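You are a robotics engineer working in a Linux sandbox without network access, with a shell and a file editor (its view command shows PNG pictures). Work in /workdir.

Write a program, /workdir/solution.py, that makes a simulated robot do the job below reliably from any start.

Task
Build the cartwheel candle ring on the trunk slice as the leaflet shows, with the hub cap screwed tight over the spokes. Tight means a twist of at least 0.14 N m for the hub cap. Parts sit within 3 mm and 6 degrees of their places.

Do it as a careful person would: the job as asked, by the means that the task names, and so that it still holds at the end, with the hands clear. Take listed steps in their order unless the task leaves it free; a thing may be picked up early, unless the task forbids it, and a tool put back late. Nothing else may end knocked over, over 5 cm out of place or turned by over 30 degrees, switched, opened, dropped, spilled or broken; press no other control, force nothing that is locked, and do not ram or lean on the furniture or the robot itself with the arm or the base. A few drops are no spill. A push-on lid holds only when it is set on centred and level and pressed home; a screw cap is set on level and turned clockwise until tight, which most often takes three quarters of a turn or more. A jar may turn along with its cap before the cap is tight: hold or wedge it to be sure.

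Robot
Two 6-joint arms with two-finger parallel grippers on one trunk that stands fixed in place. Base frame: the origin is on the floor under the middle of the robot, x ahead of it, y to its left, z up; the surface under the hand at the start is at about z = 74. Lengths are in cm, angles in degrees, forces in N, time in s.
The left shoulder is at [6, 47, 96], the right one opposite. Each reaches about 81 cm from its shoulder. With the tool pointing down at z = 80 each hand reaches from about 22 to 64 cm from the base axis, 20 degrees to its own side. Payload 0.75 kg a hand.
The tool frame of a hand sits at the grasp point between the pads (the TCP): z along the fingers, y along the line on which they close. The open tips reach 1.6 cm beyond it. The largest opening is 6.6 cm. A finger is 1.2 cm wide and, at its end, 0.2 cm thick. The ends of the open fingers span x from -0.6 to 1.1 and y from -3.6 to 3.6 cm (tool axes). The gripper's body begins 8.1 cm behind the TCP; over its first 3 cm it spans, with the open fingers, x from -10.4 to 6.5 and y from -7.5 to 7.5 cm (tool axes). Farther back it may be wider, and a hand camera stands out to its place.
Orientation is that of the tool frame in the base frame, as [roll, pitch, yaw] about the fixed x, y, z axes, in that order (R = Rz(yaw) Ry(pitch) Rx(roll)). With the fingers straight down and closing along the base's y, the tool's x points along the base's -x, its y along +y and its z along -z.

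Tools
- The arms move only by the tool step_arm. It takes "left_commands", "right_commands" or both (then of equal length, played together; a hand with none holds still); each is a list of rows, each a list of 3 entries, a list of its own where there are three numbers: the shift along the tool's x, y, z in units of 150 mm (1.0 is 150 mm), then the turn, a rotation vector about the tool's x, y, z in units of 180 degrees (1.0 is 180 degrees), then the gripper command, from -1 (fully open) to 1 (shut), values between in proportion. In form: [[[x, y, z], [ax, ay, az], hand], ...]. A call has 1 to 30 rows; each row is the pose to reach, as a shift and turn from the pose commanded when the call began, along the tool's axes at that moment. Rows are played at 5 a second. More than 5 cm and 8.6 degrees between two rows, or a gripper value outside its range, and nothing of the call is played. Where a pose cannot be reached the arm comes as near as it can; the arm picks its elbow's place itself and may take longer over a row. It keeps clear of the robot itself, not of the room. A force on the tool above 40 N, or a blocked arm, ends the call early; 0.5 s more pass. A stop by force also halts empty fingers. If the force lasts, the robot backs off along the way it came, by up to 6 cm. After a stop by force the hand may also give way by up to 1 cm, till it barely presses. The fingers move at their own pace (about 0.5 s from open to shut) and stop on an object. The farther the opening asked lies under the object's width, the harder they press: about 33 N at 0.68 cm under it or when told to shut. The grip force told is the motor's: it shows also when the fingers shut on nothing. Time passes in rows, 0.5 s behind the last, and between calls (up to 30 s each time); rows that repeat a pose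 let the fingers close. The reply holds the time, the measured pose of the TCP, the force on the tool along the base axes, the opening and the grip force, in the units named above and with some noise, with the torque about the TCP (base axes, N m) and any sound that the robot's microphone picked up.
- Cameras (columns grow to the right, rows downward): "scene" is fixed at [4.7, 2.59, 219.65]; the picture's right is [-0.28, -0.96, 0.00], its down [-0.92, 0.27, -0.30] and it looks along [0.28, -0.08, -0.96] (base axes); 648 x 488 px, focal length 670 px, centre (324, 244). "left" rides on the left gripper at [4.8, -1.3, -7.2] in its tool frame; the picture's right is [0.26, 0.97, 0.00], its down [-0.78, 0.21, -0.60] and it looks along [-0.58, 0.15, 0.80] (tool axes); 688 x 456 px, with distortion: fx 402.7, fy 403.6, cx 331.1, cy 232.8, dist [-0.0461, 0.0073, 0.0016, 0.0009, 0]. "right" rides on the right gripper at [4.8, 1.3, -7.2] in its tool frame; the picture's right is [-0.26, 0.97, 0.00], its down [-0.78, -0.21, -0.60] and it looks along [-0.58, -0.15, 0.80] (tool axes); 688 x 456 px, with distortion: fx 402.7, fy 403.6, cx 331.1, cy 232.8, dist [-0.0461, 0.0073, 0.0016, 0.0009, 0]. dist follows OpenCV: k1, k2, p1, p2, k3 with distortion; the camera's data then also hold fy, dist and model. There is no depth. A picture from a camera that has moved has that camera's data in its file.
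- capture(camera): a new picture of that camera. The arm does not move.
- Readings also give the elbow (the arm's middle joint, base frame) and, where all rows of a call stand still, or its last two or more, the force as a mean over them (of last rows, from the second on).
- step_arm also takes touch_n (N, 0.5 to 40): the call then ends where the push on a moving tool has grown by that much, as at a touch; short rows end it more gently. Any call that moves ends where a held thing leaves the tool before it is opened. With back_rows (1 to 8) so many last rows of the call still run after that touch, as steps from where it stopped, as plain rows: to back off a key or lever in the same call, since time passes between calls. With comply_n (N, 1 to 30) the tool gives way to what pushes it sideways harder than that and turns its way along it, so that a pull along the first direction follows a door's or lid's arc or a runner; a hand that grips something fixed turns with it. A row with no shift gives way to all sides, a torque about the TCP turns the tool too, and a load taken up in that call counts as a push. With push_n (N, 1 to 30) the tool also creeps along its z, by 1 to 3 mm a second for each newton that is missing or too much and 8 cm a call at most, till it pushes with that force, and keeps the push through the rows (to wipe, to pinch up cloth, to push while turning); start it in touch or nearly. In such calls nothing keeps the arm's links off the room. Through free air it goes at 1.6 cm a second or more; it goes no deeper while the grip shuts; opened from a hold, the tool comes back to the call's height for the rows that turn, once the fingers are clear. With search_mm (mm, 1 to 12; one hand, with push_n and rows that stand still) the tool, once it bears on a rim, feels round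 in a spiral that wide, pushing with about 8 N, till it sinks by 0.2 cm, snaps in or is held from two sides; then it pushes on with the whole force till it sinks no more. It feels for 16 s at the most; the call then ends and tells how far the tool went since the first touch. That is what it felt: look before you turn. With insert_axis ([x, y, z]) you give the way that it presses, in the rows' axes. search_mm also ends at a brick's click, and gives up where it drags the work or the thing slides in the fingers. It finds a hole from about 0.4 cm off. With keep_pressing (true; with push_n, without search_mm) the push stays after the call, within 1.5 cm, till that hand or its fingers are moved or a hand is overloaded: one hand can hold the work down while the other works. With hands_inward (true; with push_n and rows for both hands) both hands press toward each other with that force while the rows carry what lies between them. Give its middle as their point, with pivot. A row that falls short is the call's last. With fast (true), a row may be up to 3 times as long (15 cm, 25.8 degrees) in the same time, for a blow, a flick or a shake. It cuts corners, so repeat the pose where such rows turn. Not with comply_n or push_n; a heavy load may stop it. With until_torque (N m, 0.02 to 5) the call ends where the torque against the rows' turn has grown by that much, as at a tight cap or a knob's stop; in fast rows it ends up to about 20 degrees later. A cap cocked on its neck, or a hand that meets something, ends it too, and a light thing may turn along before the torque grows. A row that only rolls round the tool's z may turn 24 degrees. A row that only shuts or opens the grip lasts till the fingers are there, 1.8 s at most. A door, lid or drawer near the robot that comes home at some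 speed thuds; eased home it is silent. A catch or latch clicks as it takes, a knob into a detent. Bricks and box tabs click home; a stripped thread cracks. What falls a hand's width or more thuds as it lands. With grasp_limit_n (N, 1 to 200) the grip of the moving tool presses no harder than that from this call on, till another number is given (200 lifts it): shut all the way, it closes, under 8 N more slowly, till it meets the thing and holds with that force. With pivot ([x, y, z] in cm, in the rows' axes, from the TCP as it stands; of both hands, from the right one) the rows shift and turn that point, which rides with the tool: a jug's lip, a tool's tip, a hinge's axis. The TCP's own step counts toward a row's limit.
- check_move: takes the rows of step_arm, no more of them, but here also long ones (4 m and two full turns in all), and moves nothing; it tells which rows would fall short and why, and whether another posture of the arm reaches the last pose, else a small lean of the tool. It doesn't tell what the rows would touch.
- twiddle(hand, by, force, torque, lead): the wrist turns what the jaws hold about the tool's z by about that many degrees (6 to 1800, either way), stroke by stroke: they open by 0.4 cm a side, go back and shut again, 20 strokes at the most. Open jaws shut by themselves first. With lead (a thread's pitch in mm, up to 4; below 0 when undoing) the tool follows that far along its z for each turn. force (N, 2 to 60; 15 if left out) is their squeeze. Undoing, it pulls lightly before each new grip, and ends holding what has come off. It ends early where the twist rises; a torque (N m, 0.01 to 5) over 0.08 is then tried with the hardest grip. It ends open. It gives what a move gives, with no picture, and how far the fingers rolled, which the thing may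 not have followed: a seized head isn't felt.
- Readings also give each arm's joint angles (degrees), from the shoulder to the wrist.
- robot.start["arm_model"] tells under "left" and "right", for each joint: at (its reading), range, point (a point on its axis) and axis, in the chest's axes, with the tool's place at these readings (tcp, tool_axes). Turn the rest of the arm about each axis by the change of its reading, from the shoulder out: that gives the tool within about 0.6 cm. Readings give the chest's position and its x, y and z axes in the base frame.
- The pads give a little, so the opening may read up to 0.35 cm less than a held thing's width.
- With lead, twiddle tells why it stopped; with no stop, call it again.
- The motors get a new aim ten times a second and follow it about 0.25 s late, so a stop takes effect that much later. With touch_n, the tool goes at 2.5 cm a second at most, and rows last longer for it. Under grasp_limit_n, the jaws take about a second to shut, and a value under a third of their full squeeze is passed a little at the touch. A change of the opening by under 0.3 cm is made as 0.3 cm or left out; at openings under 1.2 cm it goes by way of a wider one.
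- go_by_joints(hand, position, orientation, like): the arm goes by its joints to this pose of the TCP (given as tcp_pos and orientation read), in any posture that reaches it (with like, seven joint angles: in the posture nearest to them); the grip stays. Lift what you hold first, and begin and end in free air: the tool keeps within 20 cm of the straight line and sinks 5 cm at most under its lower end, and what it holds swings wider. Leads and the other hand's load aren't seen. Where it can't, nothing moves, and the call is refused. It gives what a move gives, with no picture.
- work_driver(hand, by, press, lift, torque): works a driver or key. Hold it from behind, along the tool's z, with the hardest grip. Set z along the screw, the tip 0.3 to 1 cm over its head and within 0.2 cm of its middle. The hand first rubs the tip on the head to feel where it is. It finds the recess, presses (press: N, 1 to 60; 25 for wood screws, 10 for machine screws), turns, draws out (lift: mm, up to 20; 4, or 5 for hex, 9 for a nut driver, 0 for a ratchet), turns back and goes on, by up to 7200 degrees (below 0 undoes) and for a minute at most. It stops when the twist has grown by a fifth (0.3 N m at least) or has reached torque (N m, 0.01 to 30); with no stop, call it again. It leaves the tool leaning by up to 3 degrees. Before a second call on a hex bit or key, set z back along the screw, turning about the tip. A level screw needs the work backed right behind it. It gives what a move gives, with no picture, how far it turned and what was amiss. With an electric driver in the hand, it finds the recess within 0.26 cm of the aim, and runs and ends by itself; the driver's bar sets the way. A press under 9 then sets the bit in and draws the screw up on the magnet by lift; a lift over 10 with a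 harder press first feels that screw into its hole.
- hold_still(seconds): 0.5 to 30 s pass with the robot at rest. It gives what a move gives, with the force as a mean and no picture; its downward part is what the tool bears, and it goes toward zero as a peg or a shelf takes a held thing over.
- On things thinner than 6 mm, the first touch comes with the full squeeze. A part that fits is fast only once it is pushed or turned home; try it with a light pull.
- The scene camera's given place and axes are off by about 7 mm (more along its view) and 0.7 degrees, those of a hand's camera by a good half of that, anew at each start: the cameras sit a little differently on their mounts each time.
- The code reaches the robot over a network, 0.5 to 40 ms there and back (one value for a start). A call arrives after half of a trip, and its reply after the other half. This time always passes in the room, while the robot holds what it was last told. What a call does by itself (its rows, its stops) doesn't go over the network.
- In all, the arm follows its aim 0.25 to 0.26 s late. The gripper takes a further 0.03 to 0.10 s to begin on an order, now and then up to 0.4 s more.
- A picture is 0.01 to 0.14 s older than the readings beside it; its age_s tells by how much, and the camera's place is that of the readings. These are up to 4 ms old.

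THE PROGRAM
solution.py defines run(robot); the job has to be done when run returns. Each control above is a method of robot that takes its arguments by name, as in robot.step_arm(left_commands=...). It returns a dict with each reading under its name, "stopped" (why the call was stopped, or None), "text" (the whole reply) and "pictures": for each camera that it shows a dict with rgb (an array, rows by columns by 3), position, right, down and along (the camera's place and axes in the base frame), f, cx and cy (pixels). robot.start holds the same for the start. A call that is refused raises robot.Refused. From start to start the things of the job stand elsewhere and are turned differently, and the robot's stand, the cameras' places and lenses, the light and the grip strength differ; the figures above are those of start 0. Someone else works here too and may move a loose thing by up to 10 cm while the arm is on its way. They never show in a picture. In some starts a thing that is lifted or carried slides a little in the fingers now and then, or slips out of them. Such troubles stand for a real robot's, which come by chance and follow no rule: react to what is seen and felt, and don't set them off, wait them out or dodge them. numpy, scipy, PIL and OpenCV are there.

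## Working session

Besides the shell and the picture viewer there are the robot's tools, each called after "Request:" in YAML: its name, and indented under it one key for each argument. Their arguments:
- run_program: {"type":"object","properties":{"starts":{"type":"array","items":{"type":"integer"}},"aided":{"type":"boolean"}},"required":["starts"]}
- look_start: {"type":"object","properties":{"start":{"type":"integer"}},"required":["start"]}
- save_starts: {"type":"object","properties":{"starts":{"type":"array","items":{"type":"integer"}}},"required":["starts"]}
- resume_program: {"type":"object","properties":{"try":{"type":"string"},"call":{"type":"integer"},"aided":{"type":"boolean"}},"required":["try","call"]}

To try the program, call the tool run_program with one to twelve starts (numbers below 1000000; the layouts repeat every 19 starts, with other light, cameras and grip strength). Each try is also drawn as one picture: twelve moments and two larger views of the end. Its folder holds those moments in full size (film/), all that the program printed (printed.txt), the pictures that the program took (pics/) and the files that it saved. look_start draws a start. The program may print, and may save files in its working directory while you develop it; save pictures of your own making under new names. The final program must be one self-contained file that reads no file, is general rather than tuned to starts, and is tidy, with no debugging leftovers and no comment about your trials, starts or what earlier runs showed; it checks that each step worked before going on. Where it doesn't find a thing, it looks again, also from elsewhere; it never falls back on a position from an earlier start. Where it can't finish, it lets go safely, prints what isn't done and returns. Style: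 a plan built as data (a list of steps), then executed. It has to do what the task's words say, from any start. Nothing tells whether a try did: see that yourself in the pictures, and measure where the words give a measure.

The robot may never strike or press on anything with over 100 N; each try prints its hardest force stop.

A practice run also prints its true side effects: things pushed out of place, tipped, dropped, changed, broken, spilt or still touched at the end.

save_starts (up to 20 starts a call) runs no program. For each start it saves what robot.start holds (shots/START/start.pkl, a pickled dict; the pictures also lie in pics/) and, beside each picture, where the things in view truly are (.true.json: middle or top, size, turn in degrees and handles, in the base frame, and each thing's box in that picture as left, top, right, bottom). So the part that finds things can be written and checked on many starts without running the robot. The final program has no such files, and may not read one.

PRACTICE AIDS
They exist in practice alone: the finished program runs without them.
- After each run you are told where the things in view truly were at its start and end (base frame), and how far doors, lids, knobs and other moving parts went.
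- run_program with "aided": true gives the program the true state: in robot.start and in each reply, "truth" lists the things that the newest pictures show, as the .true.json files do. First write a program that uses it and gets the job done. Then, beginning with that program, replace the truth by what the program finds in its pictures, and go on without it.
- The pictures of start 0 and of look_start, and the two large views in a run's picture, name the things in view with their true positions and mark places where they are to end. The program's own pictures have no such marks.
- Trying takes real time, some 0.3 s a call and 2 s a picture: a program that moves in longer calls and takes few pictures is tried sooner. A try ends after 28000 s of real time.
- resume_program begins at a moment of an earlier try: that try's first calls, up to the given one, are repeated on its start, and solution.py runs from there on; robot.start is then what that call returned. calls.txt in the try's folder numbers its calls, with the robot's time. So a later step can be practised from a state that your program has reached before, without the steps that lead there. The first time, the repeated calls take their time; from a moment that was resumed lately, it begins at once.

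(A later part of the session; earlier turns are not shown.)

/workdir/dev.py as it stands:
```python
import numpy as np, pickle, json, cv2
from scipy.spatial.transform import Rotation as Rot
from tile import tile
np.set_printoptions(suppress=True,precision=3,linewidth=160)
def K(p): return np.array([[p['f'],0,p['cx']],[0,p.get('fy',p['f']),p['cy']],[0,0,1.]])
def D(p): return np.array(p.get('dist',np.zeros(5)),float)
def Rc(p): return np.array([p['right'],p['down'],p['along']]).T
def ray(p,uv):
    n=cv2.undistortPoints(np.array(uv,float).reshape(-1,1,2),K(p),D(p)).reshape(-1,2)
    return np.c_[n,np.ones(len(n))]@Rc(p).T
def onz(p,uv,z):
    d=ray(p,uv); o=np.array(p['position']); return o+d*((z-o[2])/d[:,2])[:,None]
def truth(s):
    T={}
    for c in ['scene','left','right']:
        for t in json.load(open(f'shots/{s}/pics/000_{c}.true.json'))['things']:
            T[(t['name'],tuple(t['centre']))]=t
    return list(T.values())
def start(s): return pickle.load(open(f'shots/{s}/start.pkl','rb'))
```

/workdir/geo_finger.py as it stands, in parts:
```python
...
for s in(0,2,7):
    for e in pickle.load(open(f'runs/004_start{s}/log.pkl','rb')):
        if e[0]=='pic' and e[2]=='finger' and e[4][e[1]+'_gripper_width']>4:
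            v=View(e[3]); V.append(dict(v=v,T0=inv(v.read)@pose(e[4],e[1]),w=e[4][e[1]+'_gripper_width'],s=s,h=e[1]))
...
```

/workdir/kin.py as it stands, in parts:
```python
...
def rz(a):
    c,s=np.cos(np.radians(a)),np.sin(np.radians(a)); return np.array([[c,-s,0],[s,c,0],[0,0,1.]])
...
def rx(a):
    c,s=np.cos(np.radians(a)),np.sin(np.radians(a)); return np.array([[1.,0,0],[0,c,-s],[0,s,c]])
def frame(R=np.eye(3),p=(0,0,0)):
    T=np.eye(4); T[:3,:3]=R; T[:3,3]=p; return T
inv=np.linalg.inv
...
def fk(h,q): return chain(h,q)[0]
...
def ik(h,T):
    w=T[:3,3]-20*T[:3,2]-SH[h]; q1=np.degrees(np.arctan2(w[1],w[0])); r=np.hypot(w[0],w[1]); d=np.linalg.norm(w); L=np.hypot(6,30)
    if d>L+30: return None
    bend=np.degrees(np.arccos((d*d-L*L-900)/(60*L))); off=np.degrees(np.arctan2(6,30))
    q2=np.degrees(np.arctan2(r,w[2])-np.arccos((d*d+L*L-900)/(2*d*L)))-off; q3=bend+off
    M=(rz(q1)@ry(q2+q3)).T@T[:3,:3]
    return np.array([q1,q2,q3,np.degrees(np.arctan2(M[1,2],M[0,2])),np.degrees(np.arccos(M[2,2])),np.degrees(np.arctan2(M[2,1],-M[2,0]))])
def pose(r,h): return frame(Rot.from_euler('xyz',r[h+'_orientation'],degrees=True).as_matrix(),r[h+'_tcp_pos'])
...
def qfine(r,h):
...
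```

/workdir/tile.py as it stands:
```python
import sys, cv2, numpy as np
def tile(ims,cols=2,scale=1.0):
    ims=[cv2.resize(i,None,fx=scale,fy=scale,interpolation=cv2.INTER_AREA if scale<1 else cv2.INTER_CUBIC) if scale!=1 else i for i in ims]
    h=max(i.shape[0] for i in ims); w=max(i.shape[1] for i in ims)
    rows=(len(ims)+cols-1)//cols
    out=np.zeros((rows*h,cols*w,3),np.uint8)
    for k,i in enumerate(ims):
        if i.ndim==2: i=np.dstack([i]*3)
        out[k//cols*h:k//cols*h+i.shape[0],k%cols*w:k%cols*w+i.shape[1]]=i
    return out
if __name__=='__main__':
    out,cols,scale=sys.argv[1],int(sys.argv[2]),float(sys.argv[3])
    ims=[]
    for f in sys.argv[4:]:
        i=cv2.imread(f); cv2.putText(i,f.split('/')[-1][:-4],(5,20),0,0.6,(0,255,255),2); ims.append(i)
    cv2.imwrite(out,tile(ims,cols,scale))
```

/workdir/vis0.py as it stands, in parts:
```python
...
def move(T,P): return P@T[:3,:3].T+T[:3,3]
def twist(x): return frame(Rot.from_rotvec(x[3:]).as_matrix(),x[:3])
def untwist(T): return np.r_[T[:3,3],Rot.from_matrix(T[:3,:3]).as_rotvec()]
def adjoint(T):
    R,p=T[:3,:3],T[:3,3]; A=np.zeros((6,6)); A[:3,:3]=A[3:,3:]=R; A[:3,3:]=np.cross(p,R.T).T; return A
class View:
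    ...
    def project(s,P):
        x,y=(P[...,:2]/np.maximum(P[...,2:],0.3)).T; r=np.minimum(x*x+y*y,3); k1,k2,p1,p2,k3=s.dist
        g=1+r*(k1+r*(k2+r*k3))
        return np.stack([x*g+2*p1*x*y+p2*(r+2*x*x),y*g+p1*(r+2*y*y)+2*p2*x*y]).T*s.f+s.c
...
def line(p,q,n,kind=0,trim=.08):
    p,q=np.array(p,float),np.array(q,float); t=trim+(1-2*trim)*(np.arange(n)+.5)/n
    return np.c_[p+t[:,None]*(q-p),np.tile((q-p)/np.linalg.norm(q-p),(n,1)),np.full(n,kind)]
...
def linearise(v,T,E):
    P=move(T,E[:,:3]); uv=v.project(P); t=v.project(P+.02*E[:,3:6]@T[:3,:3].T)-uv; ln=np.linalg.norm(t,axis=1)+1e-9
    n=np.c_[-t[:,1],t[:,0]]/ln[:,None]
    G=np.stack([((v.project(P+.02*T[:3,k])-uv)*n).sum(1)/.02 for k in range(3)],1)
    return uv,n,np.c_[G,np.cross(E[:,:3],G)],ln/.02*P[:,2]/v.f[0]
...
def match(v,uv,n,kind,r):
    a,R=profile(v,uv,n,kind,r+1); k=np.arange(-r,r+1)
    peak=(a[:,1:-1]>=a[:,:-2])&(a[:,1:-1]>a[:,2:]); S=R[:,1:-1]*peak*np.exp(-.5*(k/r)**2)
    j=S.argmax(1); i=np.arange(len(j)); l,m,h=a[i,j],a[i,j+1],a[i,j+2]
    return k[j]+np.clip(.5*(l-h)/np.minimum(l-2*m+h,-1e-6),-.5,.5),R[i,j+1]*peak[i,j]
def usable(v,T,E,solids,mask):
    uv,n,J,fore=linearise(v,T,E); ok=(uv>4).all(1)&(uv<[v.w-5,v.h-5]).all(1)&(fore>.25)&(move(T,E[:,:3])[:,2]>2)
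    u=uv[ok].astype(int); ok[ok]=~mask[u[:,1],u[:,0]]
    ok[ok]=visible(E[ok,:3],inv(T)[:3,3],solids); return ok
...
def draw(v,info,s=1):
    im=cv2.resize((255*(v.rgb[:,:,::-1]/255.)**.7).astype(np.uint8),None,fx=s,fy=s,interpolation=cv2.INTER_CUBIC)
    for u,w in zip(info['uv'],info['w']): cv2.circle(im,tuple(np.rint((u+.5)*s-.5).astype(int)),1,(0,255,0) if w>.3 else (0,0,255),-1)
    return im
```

View /workdir/tmp/a.png

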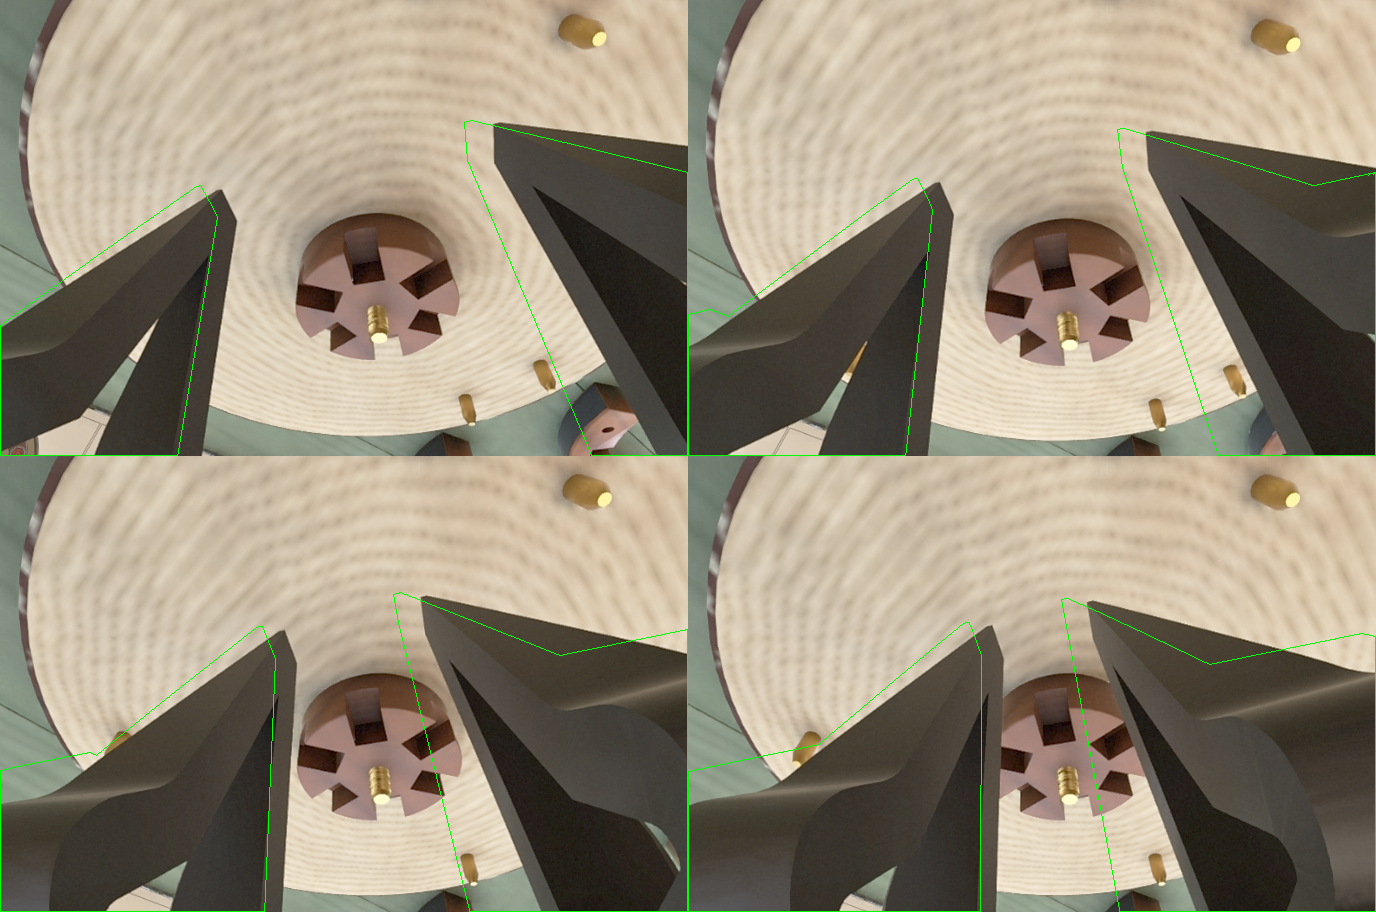

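```bash
cd /workdir && python3 geo_finger.py 2>&1 | tail -32 | cut -c1-200
```

```text
xa=0.747 xb=-0.235 zt=1.600 t=0.120 sf=0.179 so=0.258 sy=0.257 sn=0.140 [0.181 0.331 0.487 0.651]
xa=0.747 xb=-0.228 zt=1.600 t=0.123 sf=0.184 so=0.250 sy=0.282 sn=0.140 [0.197 0.357 0.493 0.653]
xa=0.747 xb=-0.224 zt=1.600 t=0.127 sf=0.188 so=0.245 sy=0.296 sn=0.140 [0.221 0.374 0.502 0.639]
xa=0.747 xb=-0.222 zt=1.600 t=0.130 sf=0.190 so=0.243 sy=0.305 sn=0.140 [0.225 0.397 0.525 0.626]
0 left 6.6 [-0.545 -0.211  0.491 -0.378 -0.337  0.209] 0.61
0 left 5.0 [-0.421 -0.277  0.195  0.523 -0.281  0.1  ] 0.48
0 left 6.57 [-0.547 -0.209  0.491 -0.392 -0.303  0.178] 0.61
0 right 6.6 [ 0.162 -0.1    0.324  0.479  0.278 -0.131] 0.45
0 right 5.0 [ 0.205 -0.11   0.214  0.454 -0.025 -0.389] 0.61
0 right 6.59 [ 0.167 -0.096  0.305  0.469  0.295 -0.151] 0.45
2 left 6.61 [ 0.04  -0.085 -0.185 -0.11   0.179 -0.287] 0.43
2 left 5.0 [ 0.088 -0.067 -0.283 -0.094 -0.102  0.008] 0.62
2 left 6.61 [ 0.029 -0.068 -0.213 -0.138  0.168 -0.32 ] 0.45
2 right 6.61 [-0.096  0.582 -0.132  0.283 -0.079 -0.153] 0.7
2 right 5.0 [-0.09   0.571 -0.157  0.134 -0.224 -0.358] 0.53
2 right 6.58 [-0.087  0.569 -0.176  0.189 -0.051 -0.148] 0.7
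7 left 6.6 [-0.058 -0.511 -0.076 -0.13  -0.115 -0.027] 0.68
7 left 4.99 [-0.078 -0.513 -0.103 -0.013 -0.301  0.159] 0.51
7 left 6.6 [-0.067 -0.507 -0.03  -0.13  -0.069 -0.06 ] 0.67
7 right 6.6 [ 0.208 -0.133 -0.275  0.225  0.123  0.148] 0.41
7 right 4.99 [ 0.247 -0.155 -0.38   0.4   -0.029 -0.07 ] 0.6
7 right 6.6 [ 0.216 -0.083 -0.303  0.227  0.122  0.118] 0.42
[ 0.002 -0.012  0.086  0.04   0.076  0.   ] [0.343 0.252 0.39  0.371 0.229 0.252]
left [[ 0.256 -0.776 -0.577  4.833]
 [ 0.967  0.205  0.152 -1.265]
 [ 0.    -0.597  0.803 -7.293]
 [ 0.     0.     0.     1.   ]] [0.029 0.039 0.018]
right [[-0.256 -0.776 -0.577  4.843]
 [ 0.967 -0.206 -0.153  1.3  ]
 [-0.    -0.597  0.803 -7.263]
 [ 0.     0.     0.     1.   ]] [0.062 0.067 0.018]
[(403, np.float64(331.1), np.float64(232.8), np.float64(-0.0461), np.float64(0.0073)), (403, np.float64(331.1), np.float64(232.8), np.float64(-0.0461), np.float64(0.0073)), (403, np.float64(331.1), np
```

```bash
cd /workdir && cat > geo_finger2.py <<'E'
from dev import *; from vis0 import *
names='xa xb zt t sf so sy fy'.split()
g0=np.array([.75,-.22,1.6,.13,.25,.24,.3,0.]); sg=np.array([.003,.3,.003,.1,.2,.2,.2,.2])
def fedges(g,w,eye):
    xa,xb,zt,t,sf,so,sy,fy=g; E=[]
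    for s in(1,-1):
        y=s*w/2
        E+=[line([xa,y+s*t,zt],[xa+3.5*so,y+s*(t+3.5*sy),zt-3.5],20),line([xb,y,zt],[xb-6*sf,y+s*6*fy,zt-6],30),line([xa,y,zt],[xb,y,zt],8,trim=.15),line([xa,y,zt],[xa,y+s*t,zt],2,trim=.3)]
    return np.vstack(E)
V=[]
for s in(0,2,7):
    for e in pickle.load(open(f'runs/004_start{s}/log.pkl','rb')):
        if e[0]=='pic' and e[2]=='finger' and e[4][e[1]+'_gripper_width']>3:
            v=View(e[3]); V.append(dict(v=v,T0=inv(v.read)@pose(e[4],e[1]),w=e[4][e[1]+'_gripper_width'],s=s,h=e[1]))
from scipy.optimize import least_squares
m=np.zeros((456,688),bool); g=g0.copy()
keys=sorted({(d['s'],d['h']) for d in V}); X={}
for k in keys:
    d=[d for d in V if (d['s'],d['h'])==k][0]; A=adjoint(inv(d['T0'])); cov=A@np.diag([.3,.3,.4,.006,.006,.006])**2@A.T
    X[k]=fit(d['v'],lambda eye:fedges(g,d['w'],eye),[],d['T0'],cov,m,2)[0]
    X[k,0]=d['T0']
for r in (25,25,16,10,6,4,3,2,2):
    n=8+6*len(keys); H=np.zeros((n,n)); b=np.zeros(n); H[:8,:8]=np.diag(1/sg**2); b[:8]=(g0-g)/sg**2
    for i,k in enumerate(keys):
        A=adjoint(inv(X[k,0])); Li=inv(A@np.diag([.3,.3,.4,.006,.006,.006])**2@A.T); sl=slice(8+6*i,14+6*i); H[sl,sl]+=Li; b[sl]-=Li@untwist(inv(X[k,0])@X[k])
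    for d in V:
        k=d['s'],d['h']; i=keys.index(k); v=d['v']; T=X[k]; E=fedges(g,d['w'],0); ok=usable(v,T,E,[],m); E=E[ok]; uv,nn,J,_=linearise(v,T,E)
        G=np.zeros((len(E),n)); G[:,8+6*i:14+6*i]=J
        G[:,:8]=np.stack([((v.project(move(T,fedges(g+1e-4*e,d['w'],0)[ok,:3]))-uv)*nn).sum(1)/1e-4 for e in np.eye(8)],1)
        dd,w=match(v,uv,nn,E[:,6],r); W=w/(1+(dd/(.7*r))**2)**2; H+=G.T@(G*W[:,None]); b+=G.T@(W*dd); d['I']=dict(uv=uv,w=W,dd=dd)
    x=np.linalg.solve(H,b); g=g+x[:8]
    for i,k in enumerate(keys): X[k]=X[k]@twist(x[8+6*i:14+6*i])
    print(' '.join('%s=%.3f'%x for x in zip(names,g)),np.round(np.percentile([d['I']['w'].mean() for d in V],[0,50,100]),2))
for k in keys: print(k,untwist(inv(X[k,0])@X[k])*[1,1,1,57,57,57])
pickle.dump((g,X),open('tmp/finger.pkl','wb'))
cv2.imwrite('tmp/a.png',tile([draw(d['v'],d['I']) for d in [V[0],V[2],V[12],V[14]]],2))
E
python3 geo_finger2.py
```

```text
xa=0.750 xb=-0.241 zt=1.600 t=0.153 sf=0.320 so=0.209 sy=0.406 fy=0.071 [0.74 0.85 0.88]
xa=0.750 xb=-0.243 zt=1.600 t=0.161 sf=0.365 so=0.192 sy=0.453 fy=0.099 [0.86 0.94 0.97]
xa=0.750 xb=-0.244 zt=1.600 t=0.162 sf=0.369 so=0.191 sy=0.456 fy=0.102 [0.86 0.95 0.97]
xa=0.750 xb=-0.248 zt=1.600 t=0.162 sf=0.366 so=0.191 sy=0.454 fy=0.101 [0.86 0.95 0.97]
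xa=0.750 xb=-0.250 zt=1.600 t=0.162 sf=0.364 so=0.192 sy=0.453 fy=0.100 [0.86 0.95 0.97]
xa=0.750 xb=-0.250 zt=1.600 t=0.162 sf=0.364 so=0.192 sy=0.452 fy=0.100 [0.86 0.95 0.97]
xa=0.750 xb=-0.250 zt=1.600 t=0.162 sf=0.364 so=0.192 sy=0.452 fy=0.100 [0.85 0.94 0.96]
xa=0.750 xb=-0.250 zt=1.600 t=0.162 sf=0.364 so=0.192 sy=0.452 fy=0.100 [0.83 0.93 0.96]
xa=0.750 xb=-0.250 zt=1.600 t=0.162 sf=0.364 so=0.192 sy=0.452 fy=0.100 [0.83 0.93 0.96]
(0, 'left') [-0.561 -0.188  0.474 -0.011 -0.325  0.206]
(0, 'right') [ 0.191 -0.135  0.223  0.188  0.048 -0.14 ]
(2, 'left') [ 0.059 -0.062 -0.266 -0.076  0.205 -0.427]
(2, 'right') [-0.105  0.561 -0.145 -0.047  0.032 -0.21 ]
(7, 'left') [-0.069 -0.485 -0.079  0.324 -0.092  0.077]
(7, 'right') [ 0.24  -0.176 -0.38  -0.149  0.048  0.106]
```

View /workdir/tmp/a.png

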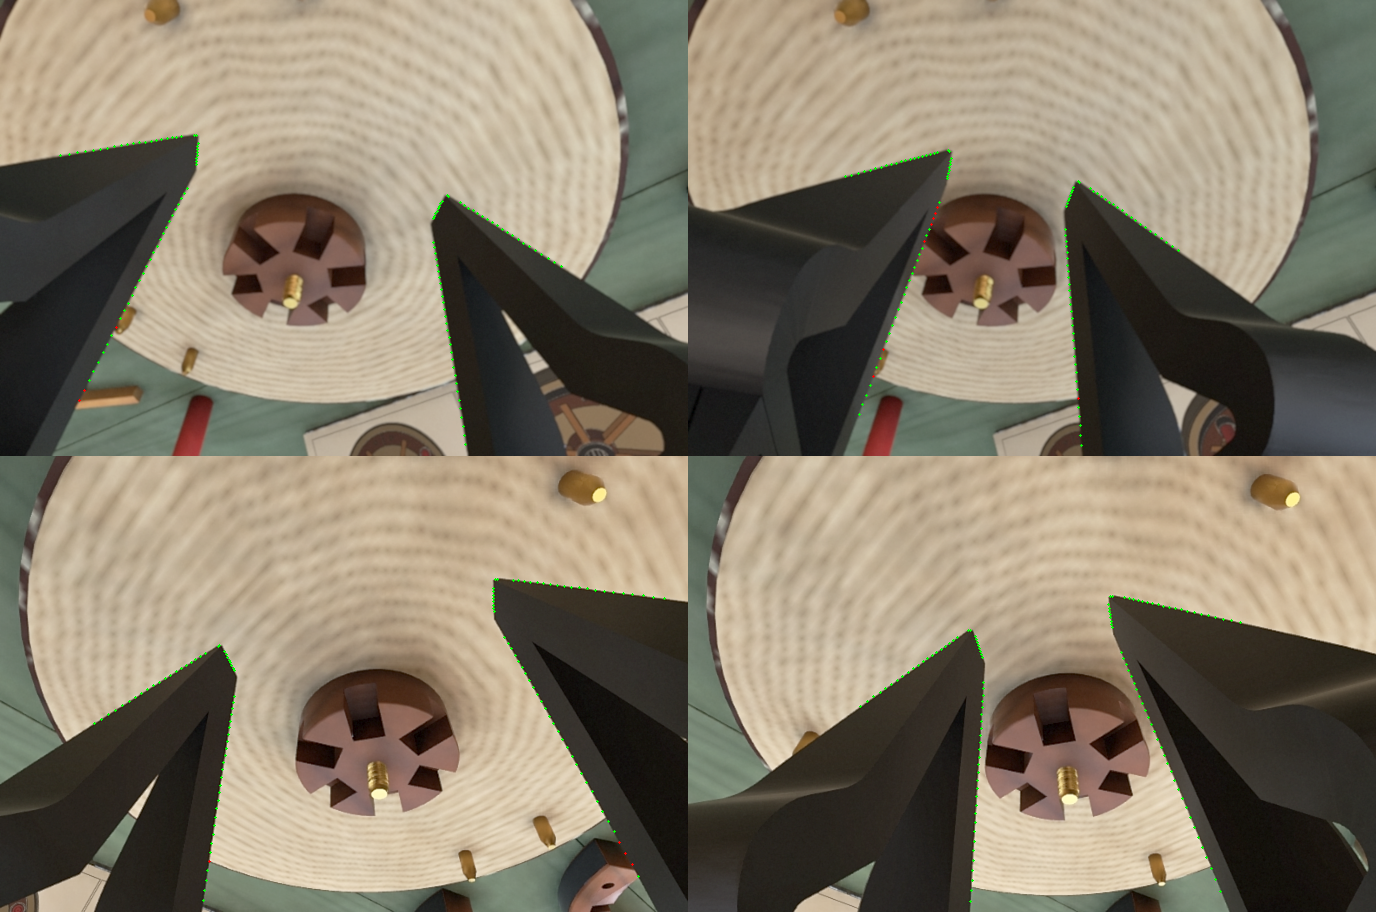

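```bash
cd /workdir
python3 -c "
from dev import *; from vis0 import *
for s in(0,2,7):
  L=pickle.load(open(f'runs/004_start{s}/log.pkl','rb'))
  for h in('left','right'):
    M=np.array([inv(pose(e[4],h))@View(e[3]).read for e in L if e[0]=='pic' and e[1]==h])
    print(s,h,M[:,:3,3].mean(0),M[:,:3,3].std(0),np.round(Rot.from_matrix(M[:,:3,:3]).mean().as_euler('ZYX',degrees=True),2))
r=start(0)
for h in('left','right'): print([j['range'] for j in r['arm_model'][h]['joints']] if 'joints' in r['arm_model'][h] else r['arm_model'][h])
for s in range(19):
    for t in truth(s):
        if t['name']=='leaflet': print(s,t['centre'],t['size'],t['yaw'])
# reach of the small parts
for s in range(19):
    o=[]
    for t in truth(s):
        d=np.array(t['centre'][:2])-([6,-47] if t['name']!='rim piece' else [6,47]); D=np.hypot(*d)
        if (D>58 or D<24) and t['name'] not in('leaflet','trunk slice'):
            a=(t['yaw']-np.degrees(np.arctan2(d[1],d[0]))+90)%180-90; o.append('%s %.0f'%(t['name'][-5:],D)+(' /%.0f'%a if 'spoke' in t['name'] else ''))
    print(s,o)
"
```

```text
0 left [ 4.858 -1.301 -7.294] [0.022 0.027 0.021] [ 75.24  -0.04 -36.64]
0 right [ 4.874  1.3   -7.264] [0.066 0.051 0.02 ] [104.9   -0.01 -36.61]
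2 left [ 4.821 -1.301 -7.29 ] [0.029 0.024 0.01 ] [ 75.07   0.05 -36.67]
2 right [ 4.85   1.238 -7.259] [0.041 0.061 0.022] [104.74  -0.02 -36.67]
7 left [ 4.859 -1.261 -7.307] [0.024 0.032 0.013] [ 75.12   0.03 -36.62]
7 right [ 4.829  1.314 -7.272] [0.068 0.071 0.019] [104.78   0.02 -36.64]
{'at': [64.06, 41.15, 0.0, 29.46, -0.02, 110.47, 63.71], 'range': [[-175.0, 175.0], [-104.0, 70.0], [0.0, 0.0], [2.0, 178.0], [-175.0, 175.0], [-105.0, 126.0], [-175.0, 175.0]], 'point': [[6.0, 47.0, -4.81], [6.0, 47.0, 0.0], [6.0, 47.0, 0.0], [16.6, 25.21, 18.67], [24.85, 8.25, 25.31], [28.98, -0.23, 28.63], [28.9, -0.05, 18.15]], 'axis': [[0.0, 0.0, -1.0], [0.8992, 0.4375, 0.0], [0.0, 0.0, 0.0], [0.8992, 0.4375, 0.0], [-0.4127, 0.8483, -0.3319], [0.8992, 0.4376, 0.0004], [0.0079, -0.0172, 0.9998]], 'slides': [False, False, False, False, False, False, False], 'tcp': [28.83, 0.11, 8.65], 'tool_axes': [[-1.0, 0.005, 0.0072], [0.0052, 0.9998, 0.0172], [-0.0071, 0.0172, -0.9998]]}
{'at': [10.22, 7.64, 0.0, 81.47, -0.09, 91.84, 10.06], 'range': [[-175.0, 175.0], [-104.0, 70.0], [0.0, 0.0], [2.0, 178.0], [-175.0, 175.0], [-105.0, 126.0], [-175.0, 175.0]], 'point': [[6.0, -47.0, -4.8], [6.0, -47.0, 0.0], [6.0, -47.0, 0.0], [15.73, -45.24, 28.94], [35.41, -41.7, 29.26], [45.25, -39.92, 29.41], [45.09, -39.97, 18.94]], 'axis': [[0.0, 0.0, 1.0], [-0.1775, 0.9841, 0.0], [0.0, 0.0, 0.0], [-0.1775, 0.9841, 0.0], [0.984, 0.1775, 0.0157], [-0.1775, 0.9841, -0.0016], [-0.0159, -0.0045, -0.9999]], 'slides': [False, False, False, False, False, False, False], 'tcp': [44.94, -40.01, 9.44], 'tool_axes': [[-0.9999, -0.002, 0.0151], [-0.002, 1.0, -0.0044], [-0.0151, -0.0045, -0.9999]]}
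2 [74.6, 10.3, 87.3] [42.0, 19.3, 26.5] -87.0
7 [75.5, -8.3, 87.3] [42.0, 19.3, 26.5] -92.0
8 [73.7, 6.9, 87.3] [42.0, 19.3, 26.5] -88.0
11 [78.5, -4.6, 87.3] [42.0, 19.3, 26.5] -89.0
15 [74.9, 5.0, 87.3] [42.0, 19.3, 26.5] -90.0
16 [75.3, 1.4, 87.3] [42.0, 19.3, 26.5] -89.0
0 ['spoke 22 /36', 'b cap 62']
1 ['piece 59', 'spoke 66 /63', 'spoke 68 /53']
2 ['piece 22', 'b cap 22']
3 ['piece 60', 'b cap 66']
4 ['piece 60', 'andle 61', 'spoke 59 /52']
5 ['spoke 66 /9', 'b cap 66']
6 ['andle 62']
7 ['andle 22', 'spoke 23 /83', 'spoke 63 /4', 'b cap 62']
8 ['piece 24', 'andle 22', 'spoke 64 /-40', 'b cap 63']
9 ['piece 63', 'andle 67', 'spoke 63 /-4']
10 ['spoke 65 /-41', 'spoke 71 /-46']
11 ['piece 59', 'spoke 63 /30', 'spoke 59 /-43']
12 ['spoke 66 /-9', 'b cap 64']
13 ['spoke 66 /-13']
14 ['piece 61']
15 ['piece 22', 'andle 63', 'spoke 66 /-5']
16 ['andle 72']
17 ['piece 68', 'spoke 65 /-73', 'b cap 69']
18 ['piece 23', 'spoke 59 /-21', 'spoke 60 /3']
```

```bash
cd /workdir && python3 -c "
from dev import *
cv2.imwrite('tmp/a.png',tile([start(s)['pictures']['left']['rgb'][:,:,::-1] for s in range(0,19,1)][:16],4,.5))"
```

```text
(no output)
```

View /workdir/tmp/a.png

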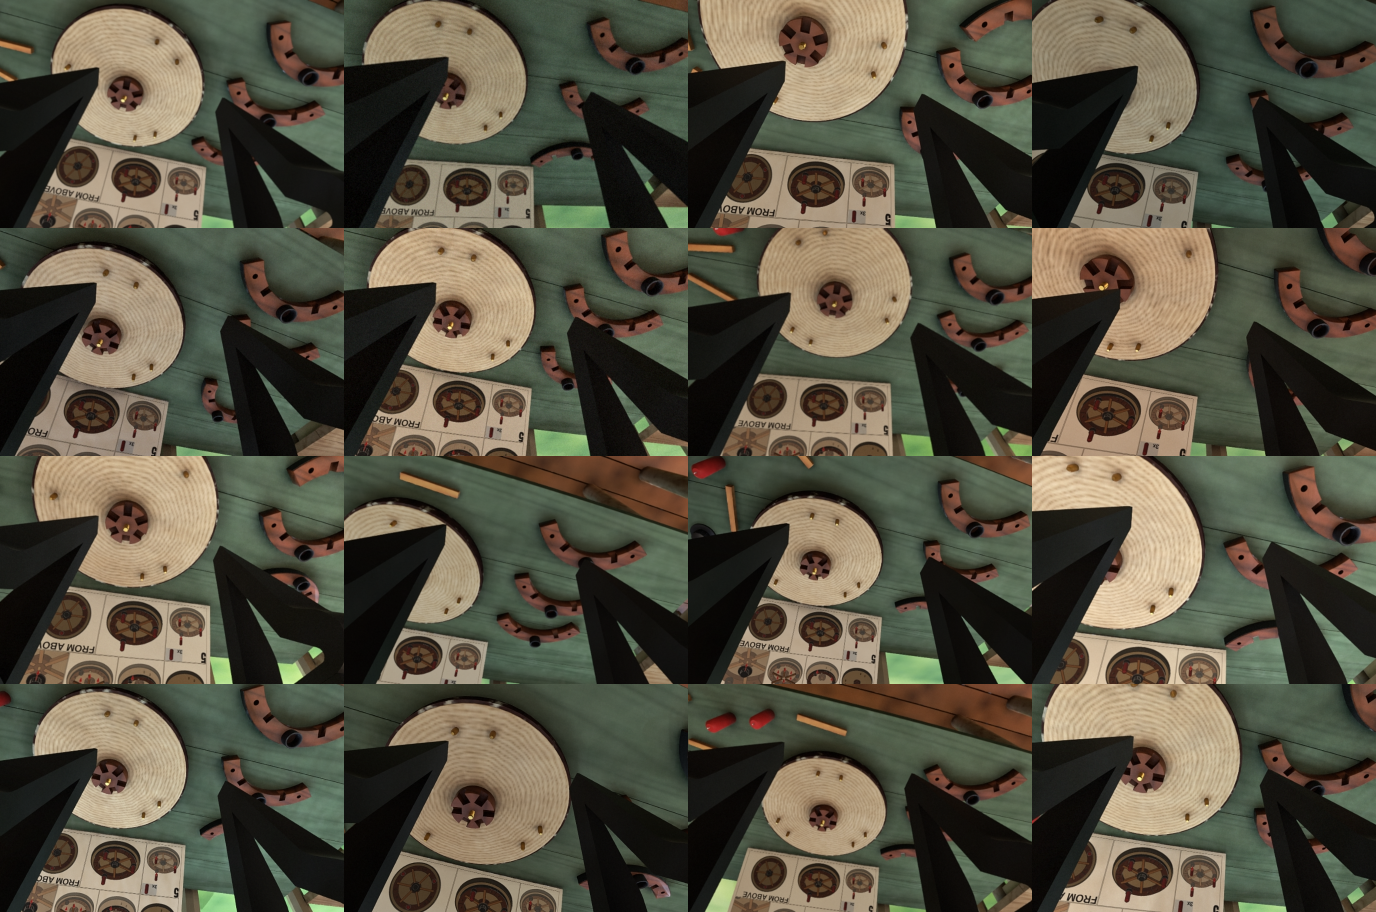

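```bash
cd /workdir && python3 -c "
from dev import *; from vis0 import *
L=pickle.load(open('runs/007_start0/log.pkl','rb'))
for tag in('tan','rad','same'):
    E=[e for e in L if e[0]==tag][:22]
    print(tag)
    for e in E: print(np.round(qfine(e[3],'right')-qfine(E[0][3],'right'),3),np.round(e[2]-E[0][2],2),np.array(e[3]['right_tcp_pos']))
L=pickle.load(open('runs/004_start0/log.pkl','rb'))
for e in L:
    if e[0]=='pic' and e[1]=='right':
        M=inv(pose(e[4],'right'))@View(e[3]).read; print(e[2],M[:3,3],np.round(Rot.from_matrix(M[:3,:3]).as_euler('ZYX',degrees=True),2))
" | head -100
```

```text
tan
[0. 0. 0. 0. 0. 0.] [0. 0. 0. 0. 0. 0.] [43.51 -8.27 85.8 ]
[-0.    -0.012 -0.007  0.     0.01   0.   ] [ 0.03  0.   -0.    0.    0.    0.03] [43.51 -8.27 85.82]
[ 0.    -0.032  0.007  0.     0.038  0.   ] [ 0.05  0.   -0.    0.    0.    0.05] [43.49 -8.29 85.84]
[-0.004 -0.087  0.035  0.004  0.04  -0.001] [ 0.08  0.   -0.    0.    0.    0.08] [43.49 -8.29 85.87]
[ 0.008 -0.129  0.045  0.003  0.029  0.103] [ 0.11  0.   -0.    0.    0.    0.11] [43.48 -8.28 85.9 ]
[ 0.013 -0.143  0.043  0.006  0.043  0.104] [ 0.13  0.   -0.    0.    0.    0.13] [43.47 -8.28 85.92]
[ 0.013 -0.177  0.085  0.006  0.027  0.104] [ 0.16  0.   -0.    0.    0.    0.16] [43.47 -8.28 85.94]
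[ 0.013 -0.183  0.082  0.006  0.032  0.104] [ 0.18  0.   -0.    0.    0.    0.18] [43.47 -8.28 85.95]
[ 0.119 -0.227  0.12  -0.001  0.028  0.207] [ 0.21  0.   -0.    0.    0.    0.21] [43.4  -8.22 85.96]
[ 0.124 -0.237  0.109  0.002  0.033  0.208] [ 0.24  0.   -0.    0.    0.    0.24] [43.4  -8.21 85.98]
[ 0.126 -0.259  0.098 -0.006  0.029  0.209] [ 0.26  0.   -0.    0.    0.    0.26] [43.4  -8.21 86.01]
[ 0.124 -0.294  0.297  0.002 -0.075  0.208] [ 0.29  0.   -0.    0.    0.    0.29] [43.37 -8.24 85.94]
[ 0.127 -0.336  0.334  0.007 -0.077  0.209] [ 0.32  0.   -0.    0.    0.    0.32] [43.36 -8.24 85.95]
[ 0.127 -0.349  0.327  0.007 -0.068  0.209] [ 0.34  0.   -0.01  0.    0.    0.34] [43.36 -8.24 85.97]
[ 0.188 -0.354  0.323  0.005 -0.064  0.296] [ 0.37  0.   -0.01  0.    0.    0.37] [43.32 -8.2  85.98]
[ 0.188 -0.381  0.341  0.005 -0.066  0.296] [ 0.39  0.   -0.01  0.    0.    0.39] [43.32 -8.2  85.99]
[ 0.193 -0.416  0.388  0.008 -0.077  0.298] [ 0.42  0.   -0.01  0.    0.    0.42] [43.31 -8.2  86.01]
[ 0.224 -0.424  0.389  0.014 -0.068  0.375] [ 0.45  0.   -0.01  0.    0.    0.45] [43.28 -8.18 86.02]
[ 0.231 -0.435  0.39   0.009 -0.077  0.377] [ 0.47  0.01 -0.01  0.    0.    0.47] [43.27 -8.18 86.03]
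[ 0.277 -0.484  0.437 -0.016 -0.077  0.427] [ 0.5   0.01 -0.01  0.    0.    0.5 ] [43.25 -8.18 86.04]
[ 0.301 -0.548  0.522 -0.005 -0.106  0.501] [ 0.53  0.01 -0.01  0.    0.01  0.53] [43.22 -8.16 86.05]
[ 0.301 -0.56   0.515 -0.005 -0.096  0.501] [ 0.55  0.01 -0.01  0.    0.01  0.55] [43.22 -8.16 86.07]
rad
[0. 0. 0. 0. 0. 0.] [0. 0. 0. 0. 0. 0.] [43.51 -8.12 87.13]
[-0.     0.019 -0.062 -0.     0.021 -0.   ] [ 0.    0.06 -0.12  0.    0.05  0.  ] [43.52 -8.11 87.14]
[ 0.004  0.157 -0.4    0.002  0.278  0.001] [ 0.    0.13 -0.24  0.    0.11  0.  ] [43.55 -8.07 87.18]
[-0.012  0.214 -0.473  0.005  0.292 -0.071] [ 0.    0.19 -0.36  0.    0.16  0.  ] [43.57 -8.07 87.16]
[-0.017  0.241 -0.537  0.002  0.304 -0.073] [ 0.    0.26 -0.48  0.    0.22  0.  ] [43.59 -8.06 87.16]
[-0.02   0.234 -0.546 -0.008  0.286 -0.073] [ 0.    0.32 -0.59  0.    0.27  0.  ] [43.6  -8.06 87.17]
[-0.023  0.571 -1.143 -0.009  0.607 -0.074] [ 0.    0.39 -0.71  0.    0.33  0.  ] [43.68 -7.99 87.16]
[-0.029  0.602 -1.175 -0.003  0.618 -0.076] [ 0.    0.45 -0.83  0.    0.38 -0.  ] [43.68 -7.99 87.16]
[-0.034  0.606 -1.166 -0.006  0.618 -0.078] [ 0.    0.52 -0.96  0.    0.44  0.  ] [43.68 -8.   87.15]
[-0.061  0.604 -1.198  0.012  0.703 -0.088] [ 0.    0.58 -1.08  0.    0.49  0.  ] [43.69 -8.01 87.17]
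[-0.06   0.626 -1.258  0.004  0.701 -0.087] [ 0.    0.65 -1.2   0.    0.55  0.  ] [43.7  -8.   87.17]
[-0.089  0.838 -1.702  0.021  0.984 -0.097] [ 0.    0.71 -1.32  0.    0.61  0.  ] [43.77 -7.95 87.2 ]
[-0.072  0.863 -1.778 -0.008  0.985 -0.09 ] [ 0.    0.78 -1.44  0.    0.66  0.  ] [43.79 -7.94 87.21]
[-0.072  0.887 -1.809 -0.008  0.982 -0.09 ] [ 0.    0.84 -1.56  0.    0.72  0.  ] [43.8  -7.93 87.21]
[-0.077  0.904 -1.867 -0.011  1.008 -0.091] [ 0.    0.91 -1.68  0.    0.78  0.  ] [43.81 -7.93 87.22]
[-0.075  1.08  -2.07  -0.001  1.091 -0.091] [ 0.    0.98 -1.81  0.    0.83  0.  ] [43.84 -7.89 87.15]
[-0.073  1.096 -2.106 -0.009  1.076 -0.09 ] [ 0.    1.04 -1.93  0.    0.89  0.  ] [43.85 -7.88 87.16]
[-0.073  1.115 -2.169 -0.009  1.096 -0.09 ] [ 0.    1.11 -2.05  0.    0.95  0.  ] [43.86 -7.87 87.17]
[-0.078  1.117 -2.174 -0.011  1.092 -0.092] [ 0.    1.17 -2.18  0.    1.   -0.  ] [43.87 -7.87 87.17]
[-0.078  1.12  -2.184 -0.012  1.082 -0.092] [ 0.    1.24 -2.3   0.    1.06  0.  ] [43.88 -7.86 87.17]
[-0.084  1.388 -2.646 -0.014  1.331 -0.093] [ 0.    1.31 -2.43  0.    1.12 -0.  ] [43.92 -7.83 87.16]
[-0.085  1.392 -2.656 -0.014  1.321 -0.093] [ 0.    1.38 -2.55  0.    1.18  0.  ] [43.93 -7.82 87.16]
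same
[0. 0. 0. 0. 0. 0.] [0. 0. 0. 0. 0. 0.] [43.81 -8.3  87.35]
[-0.002  0.018 -0.008  0.008  0.076 -0.001] [0. 0. 0. 0. 0. 0.] [43.8  -8.31 87.33]
[-0.002  0.012  0.061  0.008  0.046 -0.001] [0. 0. 0. 0. 0. 0.] [43.79 -8.32 87.3 ]
[-0.006  0.001  0.087  0.005  0.069 -0.002] [0. 0. 0. 0. 0. 0.] [43.77 -8.35 87.3 ]
[-0.003  0.015  0.099  0.015  0.083 -0.002] [0. 0. 0. 0. 0. 0.] [43.76 -8.35 87.28]
[-0.003  0.043  0.096  0.015  0.09  -0.002] [0. 0. 0. 0. 0. 0.] [43.75 -8.36 87.26]
[ 0.005  0.071  0.11   0.028  0.089 -0.001] [0. 0. 0. 0. 0. 0.] [43.74 -8.35 87.22]
[0.01  0.075 0.119 0.031 0.089 0.001] [0. 0. 0. 0. 0. 0.] [43.73 -8.35 87.21]
[0.01  0.083 0.136 0.031 0.089 0.001] [0. 0. 0. 0. 0. 0.] [43.72 -8.36 87.19]
[0.012 0.094 0.148 0.002 0.089 0.004] [0. 0. 0. 0. 0. 0.] [43.72 -8.37 87.17]
[0.02  0.072 0.207 0.015 0.091 0.005] [0. 0. 0. 0. 0. 0.] [43.7  -8.37 87.17]
[ 0.005  0.08   0.225  0.073  0.091 -0.004] [0. 0. 0. 0. 0. 0.] [43.69 -8.38 87.15]
[ 0.007  0.131  0.182  0.071  0.102 -0.003] [0. 0. 0. 0. 0. 0.] [43.69 -8.38 87.14]
[ 0.007  0.139  0.2    0.071  0.102 -0.003] [0. 0. 0. 0. 0. 0.] [43.68 -8.39 87.12]
[-0.     0.177  0.181  0.076  0.113 -0.006] [0. 0. 0. 0. 0. 0.] [43.69 -8.39 87.1 ]
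[ 0.005  0.181  0.19   0.079  0.113 -0.004] [0. 0. 0. 0. 0. 0.] [43.68 -8.39 87.09]
[-0.     0.185  0.199  0.076  0.113 -0.006] [0. 0. 0. 0. 0. 0.] [43.68 -8.4  87.08]
[-0.     0.191  0.202  0.076  0.108 -0.006] [0. 0. 0. 0. 0. 0.] [43.68 -8.4  87.07]
[ 0.005  0.208  0.188  0.079  0.161 -0.004] [0. 0. 0. 0. 0. 0.] [43.67 -8.4  87.05]
[-0.031  0.23   0.158  0.104  0.164 -0.018] [0. 0. 0. 0. 0. 0.] [43.7  -8.39 87.05]
[-0.031  0.236  0.162  0.104  0.16  -0.018] [0. 0. 0. 0. 0. 0.] [43.7  -8.39 87.04]
[-0.026  0.24   0.17   0.106  0.16  -0.016] [0. 0. 0. 0. 0. 0.] [43.69 -8.39 87.03]
view [ 4.755  1.286 -7.318] [104.85   0.02 -36.65]
view [ 4.926  1.269 -7.23 ] [104.92  -0.06 -36.62]
view [ 4.925  1.238 -7.283] [104.86  -0.01 -36.56]
view [ 4.891  1.323 -7.285] [104.93   0.   -36.59]
view [ 4.917  1.279 -7.295] [104.93  -0.04 -36.57]
view [ 4.804  1.367 -7.267] [104.87   0.01 -36.56]
view [ 4.933  1.29  -7.304] [104.91  -0.05 -36.58]
view [ 4.904  1.274 -7.277] [104.87  -0.03 -36.61]
view [ 4.753  1.342 -7.288] [104.94   0.03 -36.61]
view [ 4.765  1.332 -7.267] [104.87   0.09 -36.67]
view [ 4.776  1.376 -7.252] [104.88   0.03 -36.61]
view [ 4.797  1.368 -7.258] [104.93   0.08 -36.55]
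view [ 4.885  1.199 -7.244] [104.96   0.03 -36.67]
view [ 4.905  1.214 -7.233] [104.89  -0.   -36.63]
view [ 4.872  1.221 -7.266] [104.94  -0.05 -36.63]
view [ 4.748  1.332 -7.265] [104.89   0.02 -36.66]
view [ 4.907  1.307 -7.245] [104.91  -0.05 -36.61]
view [ 4.764  1.344 -7.258] [104.9    0.08 -36.6 ]
view [ 4.932  1.212 -7.237] [104.91  -0.05 -36.65]
view [ 4.823  1.399 -7.258] [104.94   0.01 -36.58]
view [ 4.91   1.284 -7.279] [104.9   -0.09 -36.59]
view [ 4.906  1.297 -7.27 ] [104.94   0.04 -36.59]
finger [ 4.914  1.325 -7.251] [104.89  -0.04 -36.61]
finger [ 4.917  1.335 -7.261] [104.9   -0.05 -36.64]
finger [ 4.939  1.314 -7.25 ] [104.9   -0.04 -36.66]
finger [ 4.925  1.314 -7.249] [104.9   -0.06 -36.59]
finger [ 4.925  1.328 -7.239] [104.87  -0.05 -36.61]
finger [ 4.925  1.328 -7.249] [104.87  -0.04 -36.64]
finger [ 4.912  1.328 -7.269] [104.87  -0.06 -36.57]
drag [ 4.937  1.249 -7.264] [104.94  -0.01 -36.65]
drag [ 4.91   1.238 -7.28 ] [104.91  -0.06 -36.56]
```

```bash
cd /workdir && cat > tmp/t.py <<'E'
import sys; sys.path.insert(0,'.')
from dev import *; from vis0 import *
from scipy.optimize import least_squares
for s in (0,):
  L=pickle.load(open(f'runs/004_start{s}/log.pkl','rb'))
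  for h in('right','left'):
    sg=1 if h=='right' else -1
    M0=frame(rz(90+sg*14.86)@rx(-36.64),[4.85,1.29*sg,-7.28]); prev=None
    for e in L:
        if e[0]=='pic' and e[1]==h and e[2]=='view':
            q=qfine(e[4],h); qc=ik(h,View(e[3]).read@inv(M0))
            if prev is not None and h=='right': print(np.round(qc-q,2),np.round(q-prev),np.round(View(e[3]).read[:3,3]-(pose(e[4],h)@M0)[:3,3],2),e[3].get('age_s'))
            prev=q
g,V=pickle.load(open('tmp/geo_slice.pkl','rb'))
for mode in('cam','tcp'):
  for d in V:
    sg=1 if d['h']=='right' else -1
    d['read']=View(d['p']).read; d['q']=qfine(d['r'],d['h']); d['M']=inv(fk(d['h'],d['q']))@d['read'] if mode=='cam' else frame(rz(90+sg*14.86)@rx(-36.64),[4.85,1.29*sg,-7.28])
  def model(d,x): return fk(d['h'],d['q']+x[:6])@d['M']@twist(np.r_[x[6:9],np.radians(x[9:12])])
  for s in(0,2,7):
   for h in('left','right'):
    W=[d for d in V if d['s']==s and d['h']==h]
    def res(x):
        out=[]
        for d in W:
            S=d['S']@twist(np.r_[x[12:15]+[0,0,.5],0,0,np.radians(x[15])]); T=d['T'].copy(); T[:3,3]*=1+x[16]; C=S@inv(T); Cm=frame(p=x[17:20])@model(d,x)
            e=untwist(inv(Cm@inv(d['M']))@C@inv(d['M'])); out.append(np.r_[e[:3],np.degrees(e[3:])])
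        return np.array(out)
    sig=np.r_[[3]*6,[.5]*3,[.5]*3,.03,.03,.01,.3,.05,[.3]*3]
    x=least_squares(lambda x:np.r_[(res(x)/[.03,.03,.03,.06,.06,.06]).ravel(),x/sig],np.zeros(20)).x
    print(mode,s,h,'rms',res(x).std(0))
E
python3 tmp/t.py
```

```text
[ 0.02 -0.32  0.69 -0.   -0.3   0.1 ] [ -5.  17. -24.  20.  26. 171.] [-0.08 -0.03 -0.04] 0.014
[ 0.08 -0.16  0.33 -0.05 -0.11  0.17] [ 15. -10.  34. -16. -31.  26.] [-0.07 -0.05 -0.01] 0.04
[ 0.05 -0.12  0.17 -0.03 -0.04  0.17] [-12. -22.  25.  13.  -1. -63.] [-0.05 -0.01  0.  ] 0.021
[ 0.04 -0.17  0.27 -0.04 -0.08  0.14] [-0. 12. -9. -6. -8. 31.] [-0.06 -0.03  0.  ] 0.023
[ 0.03 -0.18  0.31 -0.   -0.1   0.09] [ -14.    1.  -19.   12.   26. -122.] [-0.09 -0.   -0.01] 0.029
[ 0.05 -0.19  0.26 -0.03 -0.05  0.11] [ 14.  -5.  15.  -6. -12. 110.] [-0.07 -0.04  0.02] 0.045
[ 0.04 -0.12  0.23 -0.06 -0.1   0.15] [ -1.   2.  11.  -3. -20.   3.] [-0.04 -0.04 -0.01] 0.037
[ 0.1  -0.15  0.27 -0.02 -0.07  0.19] [  -1.    4.  -22.   -3.   25. -127.] [-0.11  0.   -0.  ] 0.02
[ 0.04 -0.19  0.36  0.02 -0.08  0.09] [ -0.   6.  -5.  -0.  -4. -24.] [-0.09 -0.03 -0.02] 0.033
[ 0.08 -0.18  0.44  0.04 -0.12  0.24] [ 14.  16. -20. -15.  13.  48.] [-0.1  -0.03 -0.05] 0.026
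[ 0.07 -0.18  0.36 -0.01 -0.06  0.15] [-18. -24.  14.  10.   8.  -3.] [-0.09 -0.   -0.03] 0.04
[ 0.06 -0.26  0.45 -0.06 -0.2   0.1 ] [ 10.   0.   7.  22.  -9. 167.] [-0.09 -0.05 -0.03] 0.014
[ 0.06 -0.28  0.54 -0.01 -0.24  0.08] [ -4.   9. -17.   1.  11. -12.] [-0.09 -0.04 -0.03] 0.017
[ 0.03 -0.23  0.44 -0.02 -0.19  0.11] [  6.   8.   7. -14. -19.  13.] [-0.06 -0.05 -0.01] 0.019
[ 0.07 -0.23  0.42 -0.01 -0.11  0.12] [  -4.   -3.    5.   -6.   -5. -209.] [-0.1  -0.03 -0.03] 0.039
[ 0.02 -0.15  0.31 -0.   -0.13  0.15] [ -1. -12.   7.   7.   6. 137.] [-0.06 -0.02 -0.04] 0.023
[ 0.07 -0.2   0.4   0.04 -0.14  0.18] [  -3.   18.  -18.   -4.    2. -107.] [-0.1   0.01 -0.03] 0.028
[ 0.03 -0.27  0.54 -0.02 -0.24  0.12] [  8. -13.  12.   9.   4. 154.] [-0.1  -0.07 -0.03] 0.046
[ 0.07 -0.14  0.26  0.03 -0.12  0.15] [ -19.   -5.   22.    7.  -24. -131.] [-0.11  0.01 -0.01] 0.018
[ 0.04 -0.14  0.21 -0.04 -0.02  0.1 ] [ 16. -16.   1. -14.  15. 105.] [-0.06 -0.02 -0.  ] 0.014
[ 0.05 -0.23  0.38 -0.01 -0.14  0.1 ] [ -6.  22. -40.   8.  32. -10.] [-0.06 -0.01  0.  ] 0.016
cam 0 left rms [0.025 0.028 0.035 0.037 0.031 0.066]
cam 0 right rms [0.013 0.014 0.015 0.036 0.026 0.024]
cam 2 left rms [0.02  0.027 0.028 0.069 0.043 0.049]
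cam 2 right rms [0.013 0.032 0.021 0.079 0.032 0.046]
cam 7 left rms [0.028 0.04  0.035 0.047 0.059 0.042]
cam 7 right rms [0.016 0.019 0.027 0.031 0.033 0.037]
tcp 0 left rms [0.026 0.035 0.035 0.042 0.042 0.073]
tcp 0 right rms [0.013 0.013 0.016 0.032 0.029 0.025]
tcp 2 left rms [0.022 0.026 0.03  0.067 0.049 0.039]
tcp 2 right rms [0.015 0.036 0.016 0.078 0.039 0.05 ]
tcp 7 left rms [0.03  0.042 0.038 0.06  0.064 0.054]
tcp 7 right rms [0.016 0.021 0.026 0.04  0.041 0.047]
```

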